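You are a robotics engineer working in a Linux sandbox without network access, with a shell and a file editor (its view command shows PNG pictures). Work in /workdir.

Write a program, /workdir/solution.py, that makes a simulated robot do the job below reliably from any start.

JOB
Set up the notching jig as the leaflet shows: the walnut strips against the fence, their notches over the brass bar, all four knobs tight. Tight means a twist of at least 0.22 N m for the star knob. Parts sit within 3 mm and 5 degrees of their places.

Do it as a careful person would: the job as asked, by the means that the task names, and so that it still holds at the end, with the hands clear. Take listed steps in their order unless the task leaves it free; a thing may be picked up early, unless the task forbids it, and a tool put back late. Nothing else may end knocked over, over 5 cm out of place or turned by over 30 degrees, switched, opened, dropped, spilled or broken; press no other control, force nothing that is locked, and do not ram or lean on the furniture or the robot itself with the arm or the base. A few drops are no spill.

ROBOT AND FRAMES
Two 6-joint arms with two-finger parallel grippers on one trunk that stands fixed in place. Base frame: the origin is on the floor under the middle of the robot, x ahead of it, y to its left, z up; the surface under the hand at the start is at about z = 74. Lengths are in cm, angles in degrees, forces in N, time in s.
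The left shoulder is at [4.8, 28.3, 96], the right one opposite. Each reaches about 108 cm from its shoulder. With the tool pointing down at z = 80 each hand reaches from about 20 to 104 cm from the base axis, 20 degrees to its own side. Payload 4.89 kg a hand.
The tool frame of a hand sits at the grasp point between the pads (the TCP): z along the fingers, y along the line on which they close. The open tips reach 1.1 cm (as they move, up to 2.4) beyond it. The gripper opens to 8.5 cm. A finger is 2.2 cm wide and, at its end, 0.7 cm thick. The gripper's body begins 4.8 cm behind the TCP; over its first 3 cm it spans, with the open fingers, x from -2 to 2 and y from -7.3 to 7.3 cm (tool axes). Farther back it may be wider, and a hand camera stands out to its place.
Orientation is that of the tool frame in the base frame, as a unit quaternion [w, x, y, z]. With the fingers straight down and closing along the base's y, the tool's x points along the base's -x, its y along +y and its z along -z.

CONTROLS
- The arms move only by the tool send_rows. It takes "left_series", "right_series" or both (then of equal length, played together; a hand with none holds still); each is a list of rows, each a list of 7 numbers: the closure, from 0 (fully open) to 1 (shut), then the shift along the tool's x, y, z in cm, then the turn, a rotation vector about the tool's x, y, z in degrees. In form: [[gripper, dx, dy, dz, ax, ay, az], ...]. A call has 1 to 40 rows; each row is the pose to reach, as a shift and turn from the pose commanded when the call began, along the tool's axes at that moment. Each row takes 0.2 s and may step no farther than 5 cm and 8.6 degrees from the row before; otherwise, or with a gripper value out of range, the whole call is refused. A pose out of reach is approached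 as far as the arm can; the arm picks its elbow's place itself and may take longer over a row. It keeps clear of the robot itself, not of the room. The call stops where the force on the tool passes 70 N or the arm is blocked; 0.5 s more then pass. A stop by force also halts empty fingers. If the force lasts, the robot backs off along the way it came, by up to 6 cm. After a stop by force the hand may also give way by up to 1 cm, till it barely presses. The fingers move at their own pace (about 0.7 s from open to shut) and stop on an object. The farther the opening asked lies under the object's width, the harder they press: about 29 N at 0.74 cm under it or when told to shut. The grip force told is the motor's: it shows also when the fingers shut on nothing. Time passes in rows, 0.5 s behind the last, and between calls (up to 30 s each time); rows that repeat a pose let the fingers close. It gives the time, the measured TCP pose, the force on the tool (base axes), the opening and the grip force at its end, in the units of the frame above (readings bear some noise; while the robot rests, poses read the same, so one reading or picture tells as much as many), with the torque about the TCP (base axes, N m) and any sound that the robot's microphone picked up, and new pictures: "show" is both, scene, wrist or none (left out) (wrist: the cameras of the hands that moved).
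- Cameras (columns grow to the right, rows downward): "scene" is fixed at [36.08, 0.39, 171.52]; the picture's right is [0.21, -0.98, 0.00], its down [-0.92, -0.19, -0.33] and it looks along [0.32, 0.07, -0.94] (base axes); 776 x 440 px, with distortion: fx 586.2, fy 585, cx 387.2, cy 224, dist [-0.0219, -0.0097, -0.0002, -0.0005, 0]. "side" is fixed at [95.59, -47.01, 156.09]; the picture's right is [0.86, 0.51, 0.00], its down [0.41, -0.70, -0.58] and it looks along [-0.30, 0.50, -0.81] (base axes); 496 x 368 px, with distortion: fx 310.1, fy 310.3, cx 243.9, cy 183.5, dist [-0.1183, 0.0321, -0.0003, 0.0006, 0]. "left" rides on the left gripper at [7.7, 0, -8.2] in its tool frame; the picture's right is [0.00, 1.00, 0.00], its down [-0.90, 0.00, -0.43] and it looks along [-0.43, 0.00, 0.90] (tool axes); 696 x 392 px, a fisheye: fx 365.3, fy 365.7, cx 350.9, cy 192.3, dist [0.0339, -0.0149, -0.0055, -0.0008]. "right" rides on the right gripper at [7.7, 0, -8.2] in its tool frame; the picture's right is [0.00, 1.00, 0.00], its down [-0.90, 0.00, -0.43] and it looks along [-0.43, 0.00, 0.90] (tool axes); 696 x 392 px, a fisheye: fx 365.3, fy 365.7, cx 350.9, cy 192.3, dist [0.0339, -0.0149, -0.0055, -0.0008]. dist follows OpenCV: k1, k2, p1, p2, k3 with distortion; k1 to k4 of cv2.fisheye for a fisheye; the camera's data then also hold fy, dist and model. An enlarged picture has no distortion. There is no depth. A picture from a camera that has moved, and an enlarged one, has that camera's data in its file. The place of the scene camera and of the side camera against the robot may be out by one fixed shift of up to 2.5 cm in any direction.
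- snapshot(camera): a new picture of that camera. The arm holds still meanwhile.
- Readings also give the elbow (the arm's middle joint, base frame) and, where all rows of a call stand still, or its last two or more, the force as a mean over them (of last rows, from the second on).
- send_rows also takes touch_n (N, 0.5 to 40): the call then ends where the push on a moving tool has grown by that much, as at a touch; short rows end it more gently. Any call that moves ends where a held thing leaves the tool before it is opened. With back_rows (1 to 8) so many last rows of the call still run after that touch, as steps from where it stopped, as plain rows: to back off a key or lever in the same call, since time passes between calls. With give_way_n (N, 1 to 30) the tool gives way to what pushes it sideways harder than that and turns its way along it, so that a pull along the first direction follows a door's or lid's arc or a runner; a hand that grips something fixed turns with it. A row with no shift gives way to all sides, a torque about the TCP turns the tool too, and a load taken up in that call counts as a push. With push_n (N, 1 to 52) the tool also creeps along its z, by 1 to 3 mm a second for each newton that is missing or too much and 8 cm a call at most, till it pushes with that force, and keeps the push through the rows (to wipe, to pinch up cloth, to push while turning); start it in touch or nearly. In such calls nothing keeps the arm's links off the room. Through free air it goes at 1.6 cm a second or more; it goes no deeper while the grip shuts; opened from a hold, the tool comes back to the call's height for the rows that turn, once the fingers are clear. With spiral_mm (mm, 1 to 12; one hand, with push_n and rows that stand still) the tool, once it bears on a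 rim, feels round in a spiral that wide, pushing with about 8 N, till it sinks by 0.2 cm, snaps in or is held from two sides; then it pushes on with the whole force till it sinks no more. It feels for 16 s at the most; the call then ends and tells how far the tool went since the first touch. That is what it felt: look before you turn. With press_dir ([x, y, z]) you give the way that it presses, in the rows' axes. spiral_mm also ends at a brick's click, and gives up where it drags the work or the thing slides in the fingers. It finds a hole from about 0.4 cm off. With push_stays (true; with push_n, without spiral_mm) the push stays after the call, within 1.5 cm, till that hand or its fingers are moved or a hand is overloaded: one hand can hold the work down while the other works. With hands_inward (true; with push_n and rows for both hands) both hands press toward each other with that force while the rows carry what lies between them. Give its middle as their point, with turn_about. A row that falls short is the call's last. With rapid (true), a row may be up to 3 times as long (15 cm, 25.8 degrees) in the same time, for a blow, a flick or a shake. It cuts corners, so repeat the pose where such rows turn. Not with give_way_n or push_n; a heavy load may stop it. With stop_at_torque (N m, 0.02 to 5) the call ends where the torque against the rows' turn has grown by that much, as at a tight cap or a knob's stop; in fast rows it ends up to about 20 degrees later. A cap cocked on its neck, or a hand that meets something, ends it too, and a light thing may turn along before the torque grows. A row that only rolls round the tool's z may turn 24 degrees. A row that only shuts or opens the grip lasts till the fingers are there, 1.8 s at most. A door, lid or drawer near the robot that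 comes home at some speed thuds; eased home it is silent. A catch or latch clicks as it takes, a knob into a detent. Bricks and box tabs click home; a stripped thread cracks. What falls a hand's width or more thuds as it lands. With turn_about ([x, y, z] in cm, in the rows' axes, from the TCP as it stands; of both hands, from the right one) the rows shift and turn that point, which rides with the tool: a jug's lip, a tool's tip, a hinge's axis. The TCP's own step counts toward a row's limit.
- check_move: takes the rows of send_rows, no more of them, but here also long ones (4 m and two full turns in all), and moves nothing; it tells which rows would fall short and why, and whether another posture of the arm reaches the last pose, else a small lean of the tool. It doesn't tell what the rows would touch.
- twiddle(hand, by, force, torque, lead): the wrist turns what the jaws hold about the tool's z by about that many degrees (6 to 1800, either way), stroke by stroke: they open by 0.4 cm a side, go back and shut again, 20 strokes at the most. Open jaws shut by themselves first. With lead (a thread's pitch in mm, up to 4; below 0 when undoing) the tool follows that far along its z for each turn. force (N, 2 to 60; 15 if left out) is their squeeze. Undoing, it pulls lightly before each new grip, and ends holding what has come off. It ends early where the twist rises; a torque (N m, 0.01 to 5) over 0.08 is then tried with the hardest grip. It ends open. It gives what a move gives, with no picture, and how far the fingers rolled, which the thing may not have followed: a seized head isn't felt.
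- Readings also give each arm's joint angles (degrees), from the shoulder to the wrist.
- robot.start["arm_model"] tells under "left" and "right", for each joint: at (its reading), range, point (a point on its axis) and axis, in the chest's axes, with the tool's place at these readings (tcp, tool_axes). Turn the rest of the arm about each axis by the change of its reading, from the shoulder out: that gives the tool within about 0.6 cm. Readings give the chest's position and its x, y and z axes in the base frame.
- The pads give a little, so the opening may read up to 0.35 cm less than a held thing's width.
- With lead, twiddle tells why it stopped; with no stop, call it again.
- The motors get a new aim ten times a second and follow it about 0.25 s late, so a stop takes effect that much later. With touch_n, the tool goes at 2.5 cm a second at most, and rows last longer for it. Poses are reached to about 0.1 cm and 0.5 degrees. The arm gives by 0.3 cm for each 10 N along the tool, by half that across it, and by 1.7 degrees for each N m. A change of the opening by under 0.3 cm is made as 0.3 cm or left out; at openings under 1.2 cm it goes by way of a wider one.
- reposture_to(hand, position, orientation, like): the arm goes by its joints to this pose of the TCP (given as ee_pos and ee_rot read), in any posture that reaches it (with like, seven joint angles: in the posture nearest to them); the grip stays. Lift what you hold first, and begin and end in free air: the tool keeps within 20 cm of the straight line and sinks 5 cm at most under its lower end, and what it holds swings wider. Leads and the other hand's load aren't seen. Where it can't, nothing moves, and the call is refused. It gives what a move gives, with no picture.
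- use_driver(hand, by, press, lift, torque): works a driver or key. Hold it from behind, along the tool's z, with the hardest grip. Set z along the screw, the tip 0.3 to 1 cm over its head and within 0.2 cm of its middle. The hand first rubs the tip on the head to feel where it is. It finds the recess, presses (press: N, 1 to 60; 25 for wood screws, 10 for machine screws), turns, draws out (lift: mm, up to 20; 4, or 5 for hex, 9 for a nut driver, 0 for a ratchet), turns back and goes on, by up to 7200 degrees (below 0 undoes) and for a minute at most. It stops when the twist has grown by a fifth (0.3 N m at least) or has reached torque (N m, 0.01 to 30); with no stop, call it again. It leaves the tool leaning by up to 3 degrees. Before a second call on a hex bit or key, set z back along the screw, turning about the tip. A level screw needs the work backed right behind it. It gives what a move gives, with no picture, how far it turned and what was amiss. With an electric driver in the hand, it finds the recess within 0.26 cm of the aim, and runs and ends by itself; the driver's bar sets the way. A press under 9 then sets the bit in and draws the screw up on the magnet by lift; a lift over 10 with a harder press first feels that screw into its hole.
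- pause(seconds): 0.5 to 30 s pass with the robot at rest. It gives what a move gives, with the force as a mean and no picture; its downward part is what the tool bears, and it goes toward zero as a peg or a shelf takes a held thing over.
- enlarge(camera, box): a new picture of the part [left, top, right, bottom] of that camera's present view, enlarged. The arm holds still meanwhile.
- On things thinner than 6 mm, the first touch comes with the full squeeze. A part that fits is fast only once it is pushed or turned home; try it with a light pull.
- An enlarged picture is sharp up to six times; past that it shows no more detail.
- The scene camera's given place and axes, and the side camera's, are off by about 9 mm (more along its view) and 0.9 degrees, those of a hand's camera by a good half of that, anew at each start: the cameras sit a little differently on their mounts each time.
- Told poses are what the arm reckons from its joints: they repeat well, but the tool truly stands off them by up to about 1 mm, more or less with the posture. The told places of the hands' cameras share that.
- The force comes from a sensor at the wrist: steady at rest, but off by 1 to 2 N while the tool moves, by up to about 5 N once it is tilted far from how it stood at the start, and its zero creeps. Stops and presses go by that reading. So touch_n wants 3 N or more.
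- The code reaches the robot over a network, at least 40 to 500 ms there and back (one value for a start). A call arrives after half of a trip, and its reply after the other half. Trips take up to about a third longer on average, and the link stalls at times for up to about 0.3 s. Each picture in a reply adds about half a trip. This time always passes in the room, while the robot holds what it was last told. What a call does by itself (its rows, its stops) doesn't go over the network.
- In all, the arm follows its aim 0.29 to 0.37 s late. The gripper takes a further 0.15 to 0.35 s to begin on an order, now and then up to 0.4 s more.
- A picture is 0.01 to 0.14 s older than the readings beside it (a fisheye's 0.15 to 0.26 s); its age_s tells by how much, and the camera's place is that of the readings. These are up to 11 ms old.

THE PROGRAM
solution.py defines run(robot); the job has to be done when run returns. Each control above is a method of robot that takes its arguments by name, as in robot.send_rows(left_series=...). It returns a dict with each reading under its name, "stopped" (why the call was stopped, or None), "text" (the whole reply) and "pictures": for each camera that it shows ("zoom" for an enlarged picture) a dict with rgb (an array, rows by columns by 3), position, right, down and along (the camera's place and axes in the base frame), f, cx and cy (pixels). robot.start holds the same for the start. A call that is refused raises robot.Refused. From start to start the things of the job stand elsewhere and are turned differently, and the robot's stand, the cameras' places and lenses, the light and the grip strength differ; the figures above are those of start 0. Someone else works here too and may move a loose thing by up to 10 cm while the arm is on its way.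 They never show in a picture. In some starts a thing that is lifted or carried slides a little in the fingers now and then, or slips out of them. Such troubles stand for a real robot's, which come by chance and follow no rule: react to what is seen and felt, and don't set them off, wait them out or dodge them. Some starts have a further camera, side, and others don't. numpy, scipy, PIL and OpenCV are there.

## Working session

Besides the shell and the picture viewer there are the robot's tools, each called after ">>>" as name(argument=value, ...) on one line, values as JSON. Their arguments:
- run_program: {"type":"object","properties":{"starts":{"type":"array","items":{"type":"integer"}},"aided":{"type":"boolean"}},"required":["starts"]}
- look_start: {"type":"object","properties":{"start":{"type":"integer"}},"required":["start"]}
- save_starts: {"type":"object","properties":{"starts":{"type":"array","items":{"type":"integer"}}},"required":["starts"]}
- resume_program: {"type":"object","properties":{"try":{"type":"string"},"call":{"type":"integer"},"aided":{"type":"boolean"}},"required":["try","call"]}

Start 0 reads:
clock: 0.0
left_ee_pos: [57.46, 24.08, 102.14]
left_ee_rot: [0.0, 0.0, 1.0, 0.0]
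left_contact_force: [0.0, 0.0, 0.0]
left_torque: [0.0, 0.0, 0.0]
left_finger_gap: 8.51
left_finger_force: 0.1
left_joint angles: [4.9, 7.3, 0.0, 100.2, 107.6, 90.0, 4.9]
left_elbow: [11.3, 40.8, 138.21]
right_ee_pos: [62.25, -21.46, 109.03]
right_ee_rot: [0.0, 0.0, 1.0, 0.0]
right_contact_force: [0.0, 0.0, 0.0]
right_torque: [0.0, 0.0, 0.0]
right_finger_gap: 8.51
right_finger_force: 0.1
right_joint angles: [7.1, 12.8, 0.0, 83.4, 96.2, 90.0, 7.1]
right_elbow: [15.2, -40.09, 137.49]
chest position: [0.02, -0.0, 96.0]
chest axes: [[1.0, -0.0002, 0.0], [0.0002, 1.0, 0.0], [0.0, 0.0, 1.0]]
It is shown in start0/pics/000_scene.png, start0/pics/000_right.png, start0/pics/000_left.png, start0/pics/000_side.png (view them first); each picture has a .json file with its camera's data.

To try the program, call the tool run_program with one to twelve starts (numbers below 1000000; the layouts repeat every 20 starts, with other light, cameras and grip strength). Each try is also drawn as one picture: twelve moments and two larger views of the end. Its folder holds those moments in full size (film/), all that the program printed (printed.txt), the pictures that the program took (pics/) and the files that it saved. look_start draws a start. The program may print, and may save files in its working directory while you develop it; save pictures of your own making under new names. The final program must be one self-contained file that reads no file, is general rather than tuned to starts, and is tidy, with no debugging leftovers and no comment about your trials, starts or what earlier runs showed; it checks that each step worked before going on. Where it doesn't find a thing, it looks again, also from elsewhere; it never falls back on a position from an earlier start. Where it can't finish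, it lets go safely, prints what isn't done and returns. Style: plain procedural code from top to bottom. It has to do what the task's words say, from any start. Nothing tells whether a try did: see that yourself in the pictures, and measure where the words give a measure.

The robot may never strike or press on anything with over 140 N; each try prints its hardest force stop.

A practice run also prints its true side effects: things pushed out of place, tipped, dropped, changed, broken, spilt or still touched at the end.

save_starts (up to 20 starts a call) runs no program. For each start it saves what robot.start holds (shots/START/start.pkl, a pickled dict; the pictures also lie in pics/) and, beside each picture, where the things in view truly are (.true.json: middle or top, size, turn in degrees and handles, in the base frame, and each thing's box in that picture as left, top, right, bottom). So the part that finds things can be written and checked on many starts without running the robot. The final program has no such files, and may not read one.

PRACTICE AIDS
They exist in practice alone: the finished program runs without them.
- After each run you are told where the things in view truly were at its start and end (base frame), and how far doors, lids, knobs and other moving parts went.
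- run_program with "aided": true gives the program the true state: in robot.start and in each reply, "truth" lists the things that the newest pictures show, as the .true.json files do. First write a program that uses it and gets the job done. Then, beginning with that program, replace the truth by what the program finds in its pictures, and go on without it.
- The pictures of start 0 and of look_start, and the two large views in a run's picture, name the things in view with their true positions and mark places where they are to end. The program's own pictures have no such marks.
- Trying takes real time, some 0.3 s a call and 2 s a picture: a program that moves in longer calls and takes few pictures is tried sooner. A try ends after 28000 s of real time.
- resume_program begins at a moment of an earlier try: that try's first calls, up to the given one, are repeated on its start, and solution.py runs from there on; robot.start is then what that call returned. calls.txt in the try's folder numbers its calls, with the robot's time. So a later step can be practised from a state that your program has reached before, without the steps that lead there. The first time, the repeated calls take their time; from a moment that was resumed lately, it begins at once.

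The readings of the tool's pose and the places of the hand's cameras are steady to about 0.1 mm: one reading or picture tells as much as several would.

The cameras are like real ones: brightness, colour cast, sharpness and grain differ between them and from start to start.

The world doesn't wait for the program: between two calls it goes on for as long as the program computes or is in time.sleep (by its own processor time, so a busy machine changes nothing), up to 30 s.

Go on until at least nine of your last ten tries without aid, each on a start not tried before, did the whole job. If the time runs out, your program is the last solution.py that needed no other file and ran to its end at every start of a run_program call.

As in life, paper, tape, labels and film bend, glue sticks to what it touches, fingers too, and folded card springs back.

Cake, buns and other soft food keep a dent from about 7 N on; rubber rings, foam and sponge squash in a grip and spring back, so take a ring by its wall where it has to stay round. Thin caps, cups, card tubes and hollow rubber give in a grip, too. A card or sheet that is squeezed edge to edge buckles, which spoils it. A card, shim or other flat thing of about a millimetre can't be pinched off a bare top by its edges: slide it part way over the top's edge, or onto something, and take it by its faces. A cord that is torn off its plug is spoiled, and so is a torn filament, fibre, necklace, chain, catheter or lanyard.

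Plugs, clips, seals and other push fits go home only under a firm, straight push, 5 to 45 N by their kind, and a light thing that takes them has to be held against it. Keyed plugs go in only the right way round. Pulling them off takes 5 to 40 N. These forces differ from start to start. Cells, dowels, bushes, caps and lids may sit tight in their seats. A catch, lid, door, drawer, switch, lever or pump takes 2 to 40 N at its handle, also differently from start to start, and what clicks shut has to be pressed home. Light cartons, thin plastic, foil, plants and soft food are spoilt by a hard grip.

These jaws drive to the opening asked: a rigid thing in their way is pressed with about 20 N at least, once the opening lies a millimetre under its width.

```bash
cd /workdir; ls -laR . | head -50; for f in start0/pics/*.json; do echo $f; cat $f; echo; done; nproc; free -g; python3 -c "import cv2, scipy, numpy; print(cv2.__version__, scipy.__version__, numpy.__version__)"
```

```text
.:
total 16
drwxr-xr-x  4 agent agent 4096 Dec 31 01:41 .
drwxr-xr-x 22 root  root  4096 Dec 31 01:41 ..
drwxr-xr-x  2 agent agent 4096 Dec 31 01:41 pics
drwxr-xr-x  3 agent agent 4096 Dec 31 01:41 start0

./pics:
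total 8
drwxr-xr-x 2 agent agent 4096 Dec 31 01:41 .
drwxr-xr-x 4 agent agent 4096 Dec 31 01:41 ..

./start0:
total 12
drwxr-xr-x 3 agent agent 4096 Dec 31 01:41 .
drwxr-xr-x 4 agent agent 4096 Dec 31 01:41 ..
drwxr-xr-x 2 agent agent 4096 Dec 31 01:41 pics

./start0/pics:
total 1520
drwxr-xr-x 2 agent agent   4096 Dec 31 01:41 .
drwxr-xr-x 3 agent agent   4096 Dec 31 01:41 ..
-rw-r--r-- 1 agent agent    272 Jan  1  1970 000_left.json
-rw-r--r-- 1 agent agent 379602 Jan  1  1970 000_left.png
-rw-r--r-- 1 agent agent    269 Jan  1  1970 000_right.json
-rw-r--r-- 1 agent agent 424459 Jan  1  1970 000_right.png
-rw-r--r-- 1 agent agent    275 Jan  1  1970 000_scene.json
-rw-r--r-- 1 agent agent 456365 Jan  1  1970 000_scene.png
-rw-r--r-- 1 agent agent    274 Jan  1  1970 000_side.json
-rw-r--r-- 1 agent agent 262739 Jan  1  1970 000_side.png
start0/pics/000_left.json
{"position": [49.82, 24.12, 110.26], "right": [0.0001, 1.0, -0.0016], "down": [0.9031, 0.0007, 0.4293], "along": [0.4293, -0.0015, -0.9031], "f": 365.3, "cx": 350.9, "cy": 192.3, "fy": 365.7, "dist": [0.0339, -0.0149, -0.0055, -0.0008], "model": "fisheye", "age_s": 0.211}
start0/pics/000_right.json
{"position": [54.49, -21.61, 117.06], "right": [0.0005, 1.0, -0.0009], "down": [0.9031, 0.0, 0.4295], "along": [0.4295, -0.001, -0.9031], "f": 365.3, "cx": 350.9, "cy": 192.3, "fy": 365.7, "dist": [0.0339, -0.0149, -0.0055, -0.0008], "model": "fisheye", "age_s": 0.211}
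start0/pics/000_scene.json
{"position": [36.08, 0.39, 171.52], "right": [0.2056, -0.9786, 0.0], "down": [-0.9242, -0.1941, -0.329], "along": [0.3219, 0.0676, -0.9443], "f": 586.2, "cx": 387.2, "cy": 224.0, "fy": 585.0, "dist": [-0.0219, -0.0097, -0.0002, -0.0005, 0], "model": "radial", "age_s": 0.045}
start0/pics/000_side.json
{"position": [95.59, -47.01, 156.09], "right": [0.8611, 0.5084, 0.0], "down": [0.4133, -0.7001, -0.5823], "along": [-0.2961, 0.5015, -0.813], "f": 310.1, "cx": 243.9, "cy": 183.5, "fy": 310.3, "dist": [-0.1183, 0.0321, -0.0003, 0.0006, 0], "model": "radial", "age_s": 0.048}
2
               total        used        free      shared  buff/cache   available
Mem:               3           0           3           0           0           3
Swap:              0           0           0
4.12.0 1.16.1 2.3.5
```

View /workdir/start0/pics/000_scene.png

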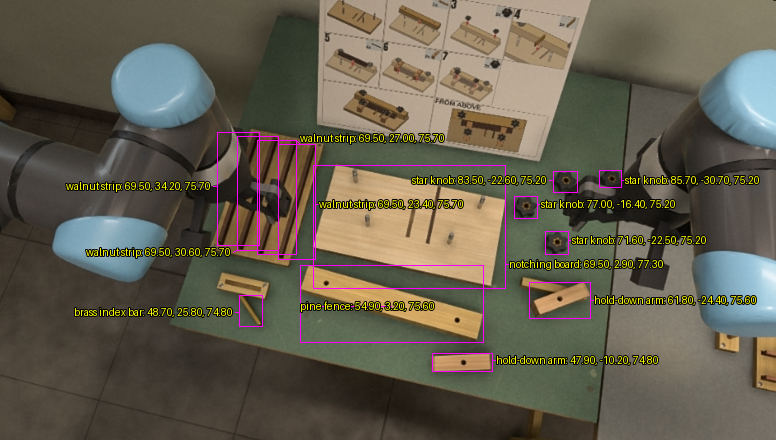

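View /workdir/start0/pics/000_right.png

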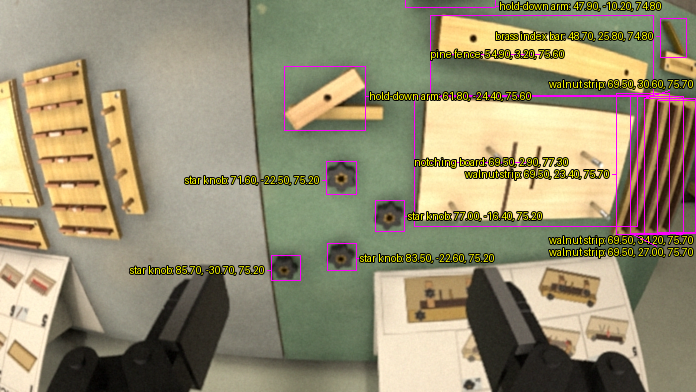

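View /workdir/start0/pics/000_left.png

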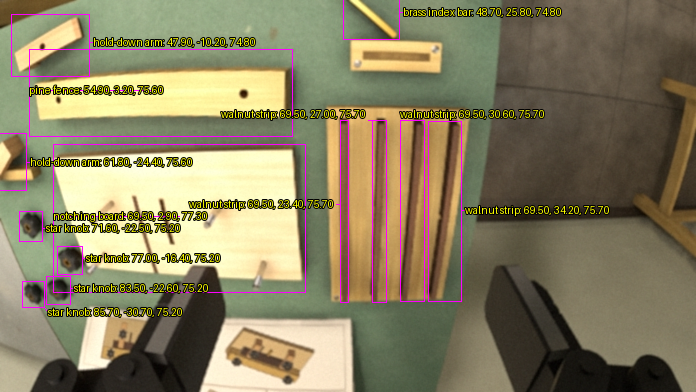

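View /workdir/start0/pics/000_side.png

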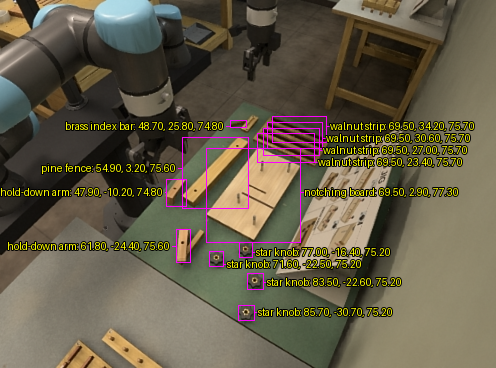

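>>> save_starts(starts=[0,1,2,3,4,5,6,7,8,9])

```text
shots/0: start.pkl, pics/000_scene.true.json, pics/000_right.true.json, pics/000_left.true.json, pics/000_side.true.json
shots/1: start.pkl, pics/000_scene.true.json, pics/000_right.true.json, pics/000_left.true.json, pics/000_side.true.json
shots/2: start.pkl, pics/000_scene.true.json, pics/000_right.true.json, pics/000_left.true.json, pics/000_side.true.json
shots/3: start.pkl, pics/000_scene.true.json, pics/000_right.true.json, pics/000_left.true.json, pics/000_side.true.json
shots/4: start.pkl, pics/000_scene.true.json, pics/000_right.true.json, pics/000_left.true.json, pics/000_side.true.json
shots/5: start.pkl, pics/000_scene.true.json, pics/000_right.true.json, pics/000_left.true.json, pics/000_side.true.json
shots/6: start.pkl, pics/000_scene.true.json, pics/000_right.true.json, pics/000_left.true.json, pics/000_side.true.json
shots/7: start.pkl, pics/000_scene.true.json, pics/000_right.true.json, pics/000_left.true.json, pics/000_side.true.json
shots/8: start.pkl, pics/000_scene.true.json, pics/000_right.true.json, pics/000_left.true.json, pics/000_side.true.json
shots/9: start.pkl, pics/000_scene.true.json, pics/000_right.true.json, pics/000_left.true.json, pics/000_side.true.json
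```

```bash
cd /workdir; cat > solution.py <<'EOF'
import numpy as np
from PIL import Image
def run(robot):
    print(robot.start.keys())
    for k,v in robot.start.items():
        if k not in ('pictures',): print(k, v)
    for i,b in enumerate([[310,0,600,165],[315,0,450,80],[440,0,590,85],[315,30,450,130],[430,80,550,160],[330,80,430,135],[430,40,530,105],[300,150,520,300],[200,120,330,270],[200,260,300,335]]):
        r = robot.enlarge(camera='scene', box=b)
        print(r['text'])
        p = r['pictures']['zoom']
        print({k:(v if k!='rgb' else v.shape) for k,v in p.items()})
EOF
```

```text
(no output)
```

>>> run_program(starts=[0], aided=true)

```text
start 0: the program ran to its end; ended at 1 s after 10 calls; force stops 0; side effects: none; picture: runs/002_start0/film.png
truly, at the start (base frame, cm): notching board middle [69.5, 2.9, 77.3], turned -90.0 degrees; pine fence middle [54.9, 3.2, 75.6], turned -93.0 degrees; brass index bar middle [48.7, 25.8, 74.8], turned 139.0 degrees; walnut strip middle [69.5, 34.2, 75.7], turned 0.0 degrees; walnut strip middle [69.5, 30.6, 75.7], turned 0.0 degrees; walnut strip middle [69.5, 27.0, 75.7], turned 0.0 degrees; walnut strip middle [69.5, 23.4, 75.7], turned 0.0 degrees; hold-down arm middle [61.8, -24.4, 75.6], turned -147.0 degrees; hold-down arm middle [47.9, -10.2, 74.8], turned 14.0 degrees; star knob middle [83.5, -22.6, 75.2], turned -47.0 degrees; star knob middle [71.6, -22.5, 75.2], turned -89.0 degrees; star knob middle [77.0, -16.4, 75.2], turned 82.0 degrees; star knob middle [85.7, -30.7, 75.2], turned 58.0 degrees
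truly, at the end (base frame, cm): notching board middle [69.5, 2.9, 77.3], turned -90.0 degrees; pine fence middle [54.9, 3.2, 75.6], turned -93.0 degrees; brass index bar middle [48.7, 25.8, 74.8], turned 139.0 degrees; walnut strip middle [69.5, 34.2, 75.7], turned 0.0 degrees; walnut strip middle [69.5, 30.6, 75.7], turned 0.0 degrees; walnut strip middle [69.5, 27.0, 75.7], turned 0.0 degrees; walnut strip middle [69.5, 23.4, 75.7], turned 0.0 degrees; hold-down arm middle [61.8, -24.4, 75.6], turned -147.0 degrees; hold-down arm middle [47.9, -10.2, 74.8], turned 14.0 degrees; star knob middle [83.5, -22.6, 75.2], turned -47.0 degrees; star knob middle [71.6, -22.5, 75.2], turned -89.0 degrees; star knob middle [77.0, -16.4, 75.2], turned 82.0 degrees; star knob middle [85.7, -30.7, 75.2], turned 58.0 degrees
.2, 'cx': 413.3, 'cy': 1234.5, 'age_s': 0.036, 'rgb': (443, 776, 3)}
5.11 times; it has an f, cx and cy of its own
{'position': array([ 36.08,   0.39, 171.52]), 'right': array([ 0.2056, -0.9786,  0.    ]), 'down': array([-0.9242, -0.1941, -0.329 ]), 'along': array([ 0.3219,  0.0676, -0.9443]), 'f': 2998.2, 'cx': -269.7, 'cy': 1155.6, 'age_s': 0.033, 'rgb': (443, 776, 3)}
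4.39 times; it has an f, cx and cy of its own
{'position': array([ 36.08,   0.39, 171.52]), 'right': array([ 0.2056, -0.9786,  0.    ]), 'down': array([-0.9242, -0.1941, -0.329 ]), 'along': array([ 0.3219,  0.0676, -0.9443]), 'f': 2574.7, 'cx': 408.4, 'cy': 856.2, 'age_s': 0.021, 'rgb': (443, 776, 3)}
5.49 times; it has an f, cx and cy of its own
{'position': array([ 36.08,   0.39, 171.52]), 'right': array([ 0.2056, -0.9786,  0.    ]), 'down': array([-0.9242, -0.1941, -0.329 ]), 'along': array([ 0.3219,  0.0676, -0.9443]), 'f': 3219.8, 'cx': -178.4, 'cy': 795.0, 'age_s': 0.051, 'rgb': (443, 776, 3)}
7.75 times; it has an f, cx and cy of its own
{'position': array([ 36.08,   0.39, 171.52]), 'right': array([ 0.2056, -0.9786,  0.    ]), 'down': array([-0.9242, -0.1941, -0.329 ]), 'along': array([ 0.3219,  0.0676, -0.9443]), 'f': 4545.1, 'cx': 443.7, 'cy': 1127.3, 'age_s': 0.048, 'rgb': (443, 776, 3)}
6.74 times; it has an f, cx and cy of its own
{'position': array([ 36.08,   0.39, 171.52]), 'right': array([ 0.2056, -0.9786,  0.    ]), 'down': array([-0.9242, -0.1941, -0.329 ]), 'along': array([ 0.3219,  0.0676, -0.9443]), 'f': 3949.7, 'cx': -239.6, 'cy': 1246.6, 'age_s': 0.045, 'rgb': (443, 776, 3)}
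2.94 times; it has an f, cx and cy of its own
{'position': array([ 36.08,   0.39, 171.52]), 'right': array([ 0.2056, -0.9786,  0.    ]), 'down': array([-0.9242, -0.1941, -0.329 ]), 'along': array([ 0.3219,  0.0676, -0.9443]), 'f': 1723.1, 'cx': 320.6, 'cy': 218.3, 'age_s': 0.042, 'rgb': (443, 776, 3)}
2.94 times; it has an f, cx and cy of its own
{'position': array([ 36.08,   0.39, 171.52]), 'right': array([ 0.2056, -0.9786,  0.    ]), 'down': array([-0.9242, -0.1941, -0.329 ]), 'along': array([ 0.3219,  0.0676, -0.9443]), 'f': 1721.2, 'cx': 747.4, 'cy': 306.6, 'age_s': 0.04, 'rgb': (443, 776, 3)}
5.86 times; it has an f, cx and cy of its own
{'position': array([ 36.08,   0.39, 171.52]), 'right': array([ 0.2056, -0.9786,  0.    ]), 'down': array([-0.9242, -0.1941, -0.329 ]), 'along': array([ 0.3219,  0.0676, -0.9443]), 'f': 3434.9, 'cx': 1193.4, 'cy': -211.4, 'age_s': 0.027, 'rgb': (443, 776, 3)}
```

```bash
cd /workdir; ls -R runs | head -60; cut -c1-3000 runs/002_start0/printed.txt | head -30; cat shots/0/pics/000_scene.true.json
```

```text
runs:
002_start0

runs/002_start0:
calls.txt
film
film.png
pics
printed.txt
solution.py

runs/002_start0/film:
00_0s.png
01_0s.png
02_0s.png
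03_0s.png
04_0s.png
05_0s.png
06_1s.png
07_1s.png
08_1s.png
09_1s.png
10_1s.png
11_1s.png

runs/002_start0/pics:
000_left.json
000_left.png
000_right.json
000_right.png
000_scene.json
000_scene.png
000_side.json
000_side.png
001_zoom.json
001_zoom.png
002_zoom.json
002_zoom.png
003_zoom.json
003_zoom.png
004_zoom.json
004_zoom.png
005_zoom.json
005_zoom.png
006_zoom.json
006_zoom.png
007_zoom.json
007_zoom.png
008_zoom.json
008_zoom.png
009_zoom.json
009_zoom.png
010_zoom.json
010_zoom.png
dict_keys(['stopped', 'text', 'clock', 'left_ee_pos', 'left_ee_rot', 'left_contact_force', 'left_torque', 'left_finger_gap', 'left_finger_force', 'left_joint angles', 'left_elbow', 'right_ee_pos', 'right_ee_rot', 'right_contact_force', 'right_torque', 'right_finger_gap', 'right_finger_force', 'right_joint angles', 'right_elbow', 'chest position', 'chest axes', 'truth', 'pictures', 'arm_model'])
stopped None
text clock: 0.0
left_ee_pos: [57.46, 24.08, 102.14]
left_ee_rot: [0.0, 0.0, 1.0, 0.0]
left_contact_force: [0.0, 0.0, 0.0]
left_torque: [0.0, 0.0, 0.0]
left_finger_gap: 8.51
left_finger_force: 0.1
left_joint angles: [4.9, 7.3, 0.0, 100.2, 107.6, 90.0, 4.9]
left_elbow: [11.3, 40.8, 138.21]
right_ee_pos: [62.25, -21.46, 109.03]
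right_ee_rot: [0.0, 0.0, 1.0, 0.0]
right_contact_force: [0.0, 0.0, 0.0]
right_torque: [0.0, 0.0, 0.0]
right_finger_gap: 8.51
right_finger_force: 0.1
right_joint angles: [7.1, 12.8, 0.0, 83.4, 96.2, 90.0, 7.1]
right_elbow: [15.2, -40.09, 137.49]
chest position: [0.02, -0.0, 96.0]
chest axes: [[1.0, -0.0002, 0.0], [0.0002, 1.0, 0.0], [0.0, 0.0, 1.0]]
clock 0.0
left_ee_pos [57.46, 24.08, 102.14]
left_ee_rot [0.0, 0.0, 1.0, 0.0]
left_contact_force [0.0, 0.0, 0.0]
left_torque [0.0, 0.0, 0.0]
left_finger_gap 8.51
left_finger_force 0.1
left_joint angles [4.9, 7.3, 0.0, 100.2, 107.6, 90.0, 4.9]
left_elbow [11.3, 40.8, 138.21]
{"time_s": 0.0, "things": [{"name": "notching board", "centre": [69.5, 2.9, 77.3], "size": [31.0, 16.0, 6.6], "yaw": -90.0, "tilt": 0, "foot_top_z": [74.0, 80.6], "box": [313, 165, 505, 288]}, {"name": "pine fence", "centre": [54.9, 3.2, 75.6], "size": [30.0, 4.2, 3.2], "yaw": -93.0, "tilt": 0, "foot_top_z": [74.0, 77.2], "box": [300, 265, 483, 342]}, {"name": "brass index bar", "centre": [48.7, 25.8, 74.8], "size": [0.6, 6.0, 1.7], "yaw": 139.0, "tilt": 0, "foot_top_z": [74.0, 75.7], "box": [239, 295, 262, 326]}, {"name": "walnut strip", "centre": [69.5, 34.2, 75.7], "size": [21.6, 0.7, 2.0], "yaw": 0.0, "tilt": 0, "foot_top_z": [74.7, 76.7], "box": [217, 132, 259, 245]}, {"name": "walnut strip", "centre": [69.5, 30.6, 75.7], "size": [21.6, 0.7, 2.0], "yaw": 0.0, "tilt": 0, "foot_top_z": [74.7, 76.7], "box": [237, 136, 278, 250]}, {"name": "walnut strip", "centre": [69.5, 27.0, 75.7], "size": [21.6, 0.7, 2.0], "yaw": 0.0, "tilt": 0, "foot_top_z": [74.7, 76.7], "box": [257, 140, 296, 254]}, {"name": "walnut strip", "centre": [69.5, 23.4, 75.7], "size": [21.6, 0.7, 2.0], "yaw": 0.0, "tilt": 0, "foot_top_z": [74.7, 76.7], "box": [278, 144, 315, 259]}, {"name":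 "hold-down arm", "centre": [61.8, -24.4, 75.6], "size": [2.4, 9.4, 3.2], "yaw": -147.0, "tilt": 0, "foot_top_z": [74.0, 77.2], "box": [529, 282, 590, 318]}, {"name": "hold-down arm", "centre": [47.9, -10.2, 74.8], "size": [2.4, 9.4, 3.2], "yaw": 14.0, "tilt": 14, "foot_top_z": [72.1, 77.4], "box": [432, 353, 492, 371]}, {"name": "star knob", "centre": [83.5, -22.6, 75.2], "size": [3.5, 4.0, 2.4], "yaw": -47.0, "tilt": 0, "foot_top_z": [74.0, 76.4], "box": [553, 171, 577, 192]}, {"name": "star knob", "centre": [71.6, -22.5, 75.2], "size": [3.5, 4.0, 2.4], "yaw": -89.0, "tilt": 0, "foot_top_z": [74.0, 76.4], "box": [545, 231, 568, 254]}, {"name": "star knob", "centre": [77.0, -16.4, 75.2], "size": [3.5, 4.0, 2.4], "yaw": 82.0, "tilt": 0, "foot_top_z": [74.0, 76.4], "box": [514, 196, 537, 218]}, {"name": "star knob", "centre": [85.7, -30.7, 75.2], "size": [3.5, 4.0, 2.4], "yaw": 58.0, "tilt": 0, "foot_top_z": [74.0, 76.4], "box": [599, 170, 621, 187]}]}
```

View /workdir/runs/002_start0/film.png

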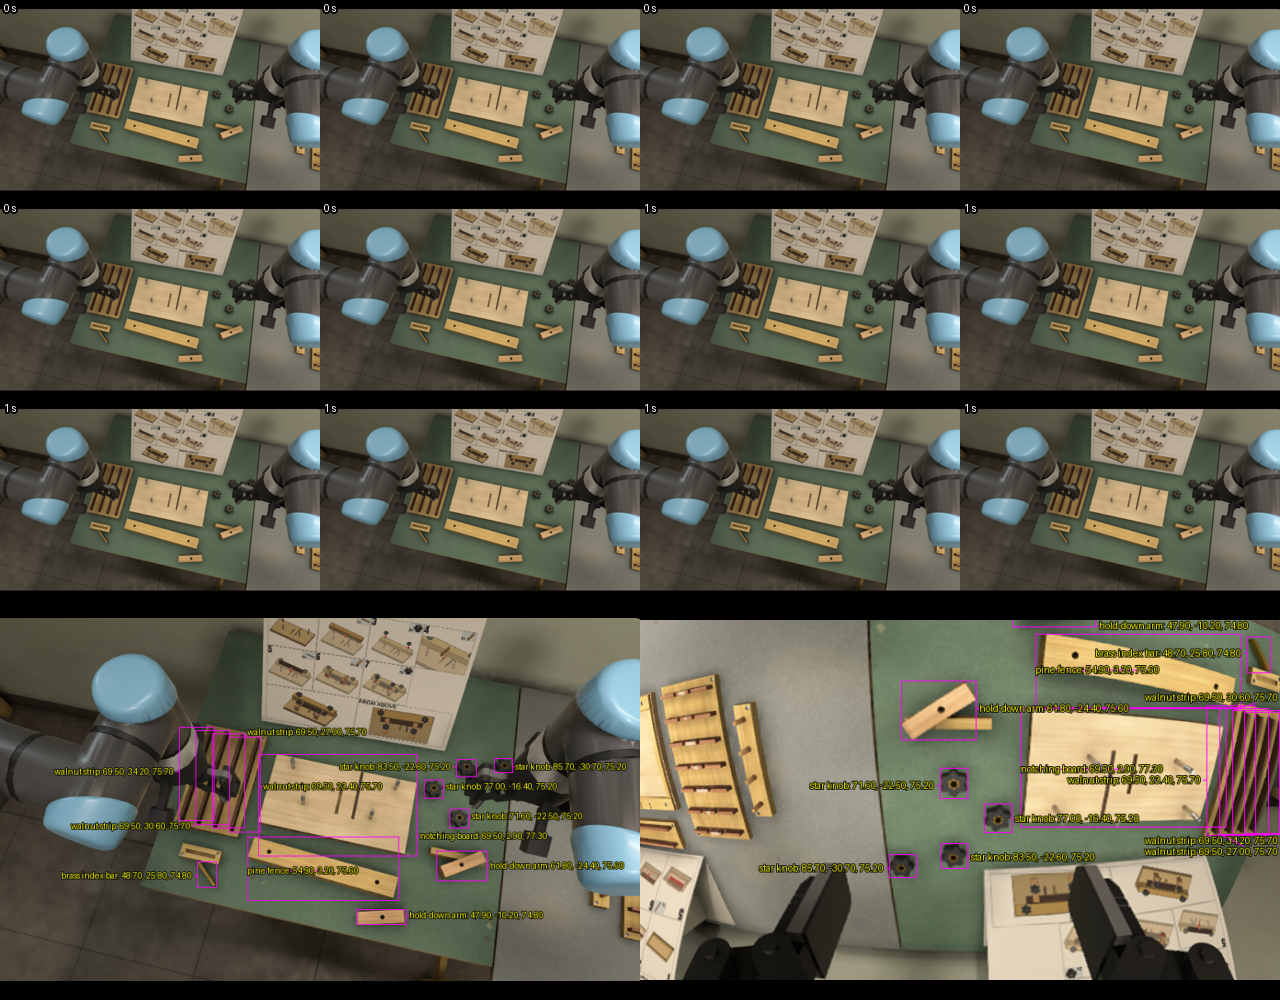

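View /workdir/runs/002_start0/pics/001_zoom.png

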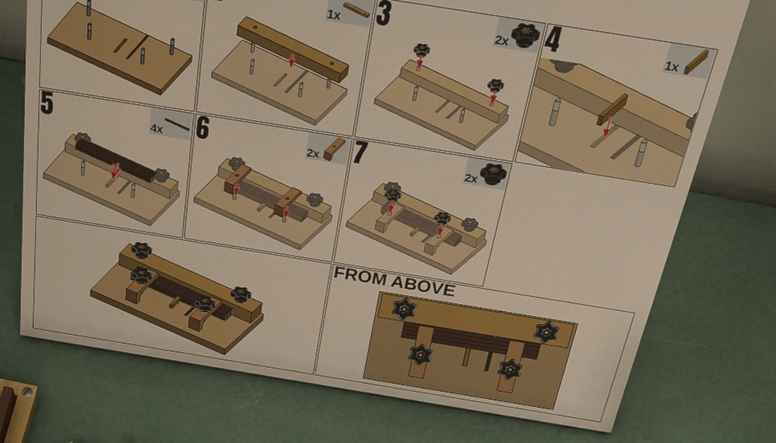

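```bash
cd /workdir; mkdir -p tools; cat > tools/mont.py <<'EOF'
import sys
from PIL import Image, ImageDraw
out=sys.argv[1]; cols=int(sys.argv[2]); scale=float(sys.argv[3]); fs=sys.argv[4:]
ims=[Image.open(f).convert('RGB') for f in fs]
ims=[i.resize((int(i.width*scale),int(i.height*scale)),Image.LANCZOS) for i in ims]
w=max(i.width for i in ims); h=max(i.height for i in ims)
rows=(len(ims)+cols-1)//cols
M=Image.new('RGB',(w*cols,h*rows))
for k,i in enumerate(ims):
    M.paste(i,((k%cols)*w,(k//cols)*h))
    ImageDraw.Draw(M).text(((k%cols)*w+3,(k//cols)*h+3),'/'.join(fs[k].split('/')[-3:]),fill=(255,255,0))
M.save(out)
EOF
P=runs/002_start0/pics; python3 tools/mont.py /tmp/m.png 2 1 $P/002_zoom.png $P/003_zoom.png $P/004_zoom.png $P/005_zoom.png $P/006_zoom.png $P/007_zoom.png;  python3 tools/mont.py /tmp/m2.png 2 1 $P/008_zoom.png $P/009_zoom.png $P/010_zoom.png; python3 tools/mont.py /tmp/m3.png 2 1 shots/[1-6]/pics/000_scene.png; grep -E "^(arm_model|truth)" runs/002_start0/printed.txt | cut -c1-2500 | tail -1
```

```text
arm_model {'left': {'at': [4.93, 7.33, 0.0, 100.24, 107.6, 89.97, 4.94], 'range': [[-170.0, 170.0], [-95.0, 112.0], [0.0, 0.0], [2.0, 164.0], [-66.0, 273.0], [-170.0, 170.0], [-175.0, 175.0]], 'point': [[6.0, 42.0, 0.0], [4.81, 28.25, 0.0], [4.81, 28.25, 0.0], [11.34, 40.84, 42.15], [48.57, 37.63, 30.32], [47.48, 24.97, 30.32], [57.45, 24.11, 20.33]], 'axis': [[0.0, 0.0, -1.0], [0.0859, 0.9963, 0.0], [0.0, 0.0, 0.0], [0.0859, 0.9963, 0.0], [-0.0859, -0.9963, 0.0], [0.9963, -0.0859, 0.0005], [-0.0004, 0.0005, 1.0]], 'slides': [False, False, False, False, False, False, False], 'tcp': [57.46, 24.1, 6.12], 'tool_axes': [[-1.0, -0.0002, -0.0004], [-0.0002, 1.0, -0.0005], [0.0004, -0.0005, -1.0]]}, 'right': {'at': [7.13, 12.76, 0.0, 83.44, 96.22, 89.99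, 7.14], 'range': [[-170.0, 170.0], [-95.0, 112.0], [0.0, 0.0], [2.0, 164.0], [-66.0, 273.0], [-170.0, 170.0], [-175.0, 175.0]], 'point': [[6.0, -42.0, 0.0], [4.29, -28.31, 0.0], [4.29, -28.31, 0.0], [15.22, -40.14, 41.45], [53.89, -35.31, 37.22], [52.32, -22.7, 37.22], [62.25, -21.46, 27.23]], 'axis': [[0.0, 0.0, 1.0], [-0.1241, 0.9923, 0.0], [0.0, 0.0, 0.0], [-0.1241, 0.9923, 0.0], [0.1241, -0.9923, 0.0], [-0.9923, -0.1241, -0.0004], [0.0004, 0.0002, -1.0]], 'slides': [False, False, False, False, False, False, False], 'tcp': [62.25, -21.46, 13.02], 'tool_axes': [[-1.0, 0.0002, -0.0004], [0.0002, 1.0, 0.0002], [0.0004, 0.0002, -1.0]]}}
```

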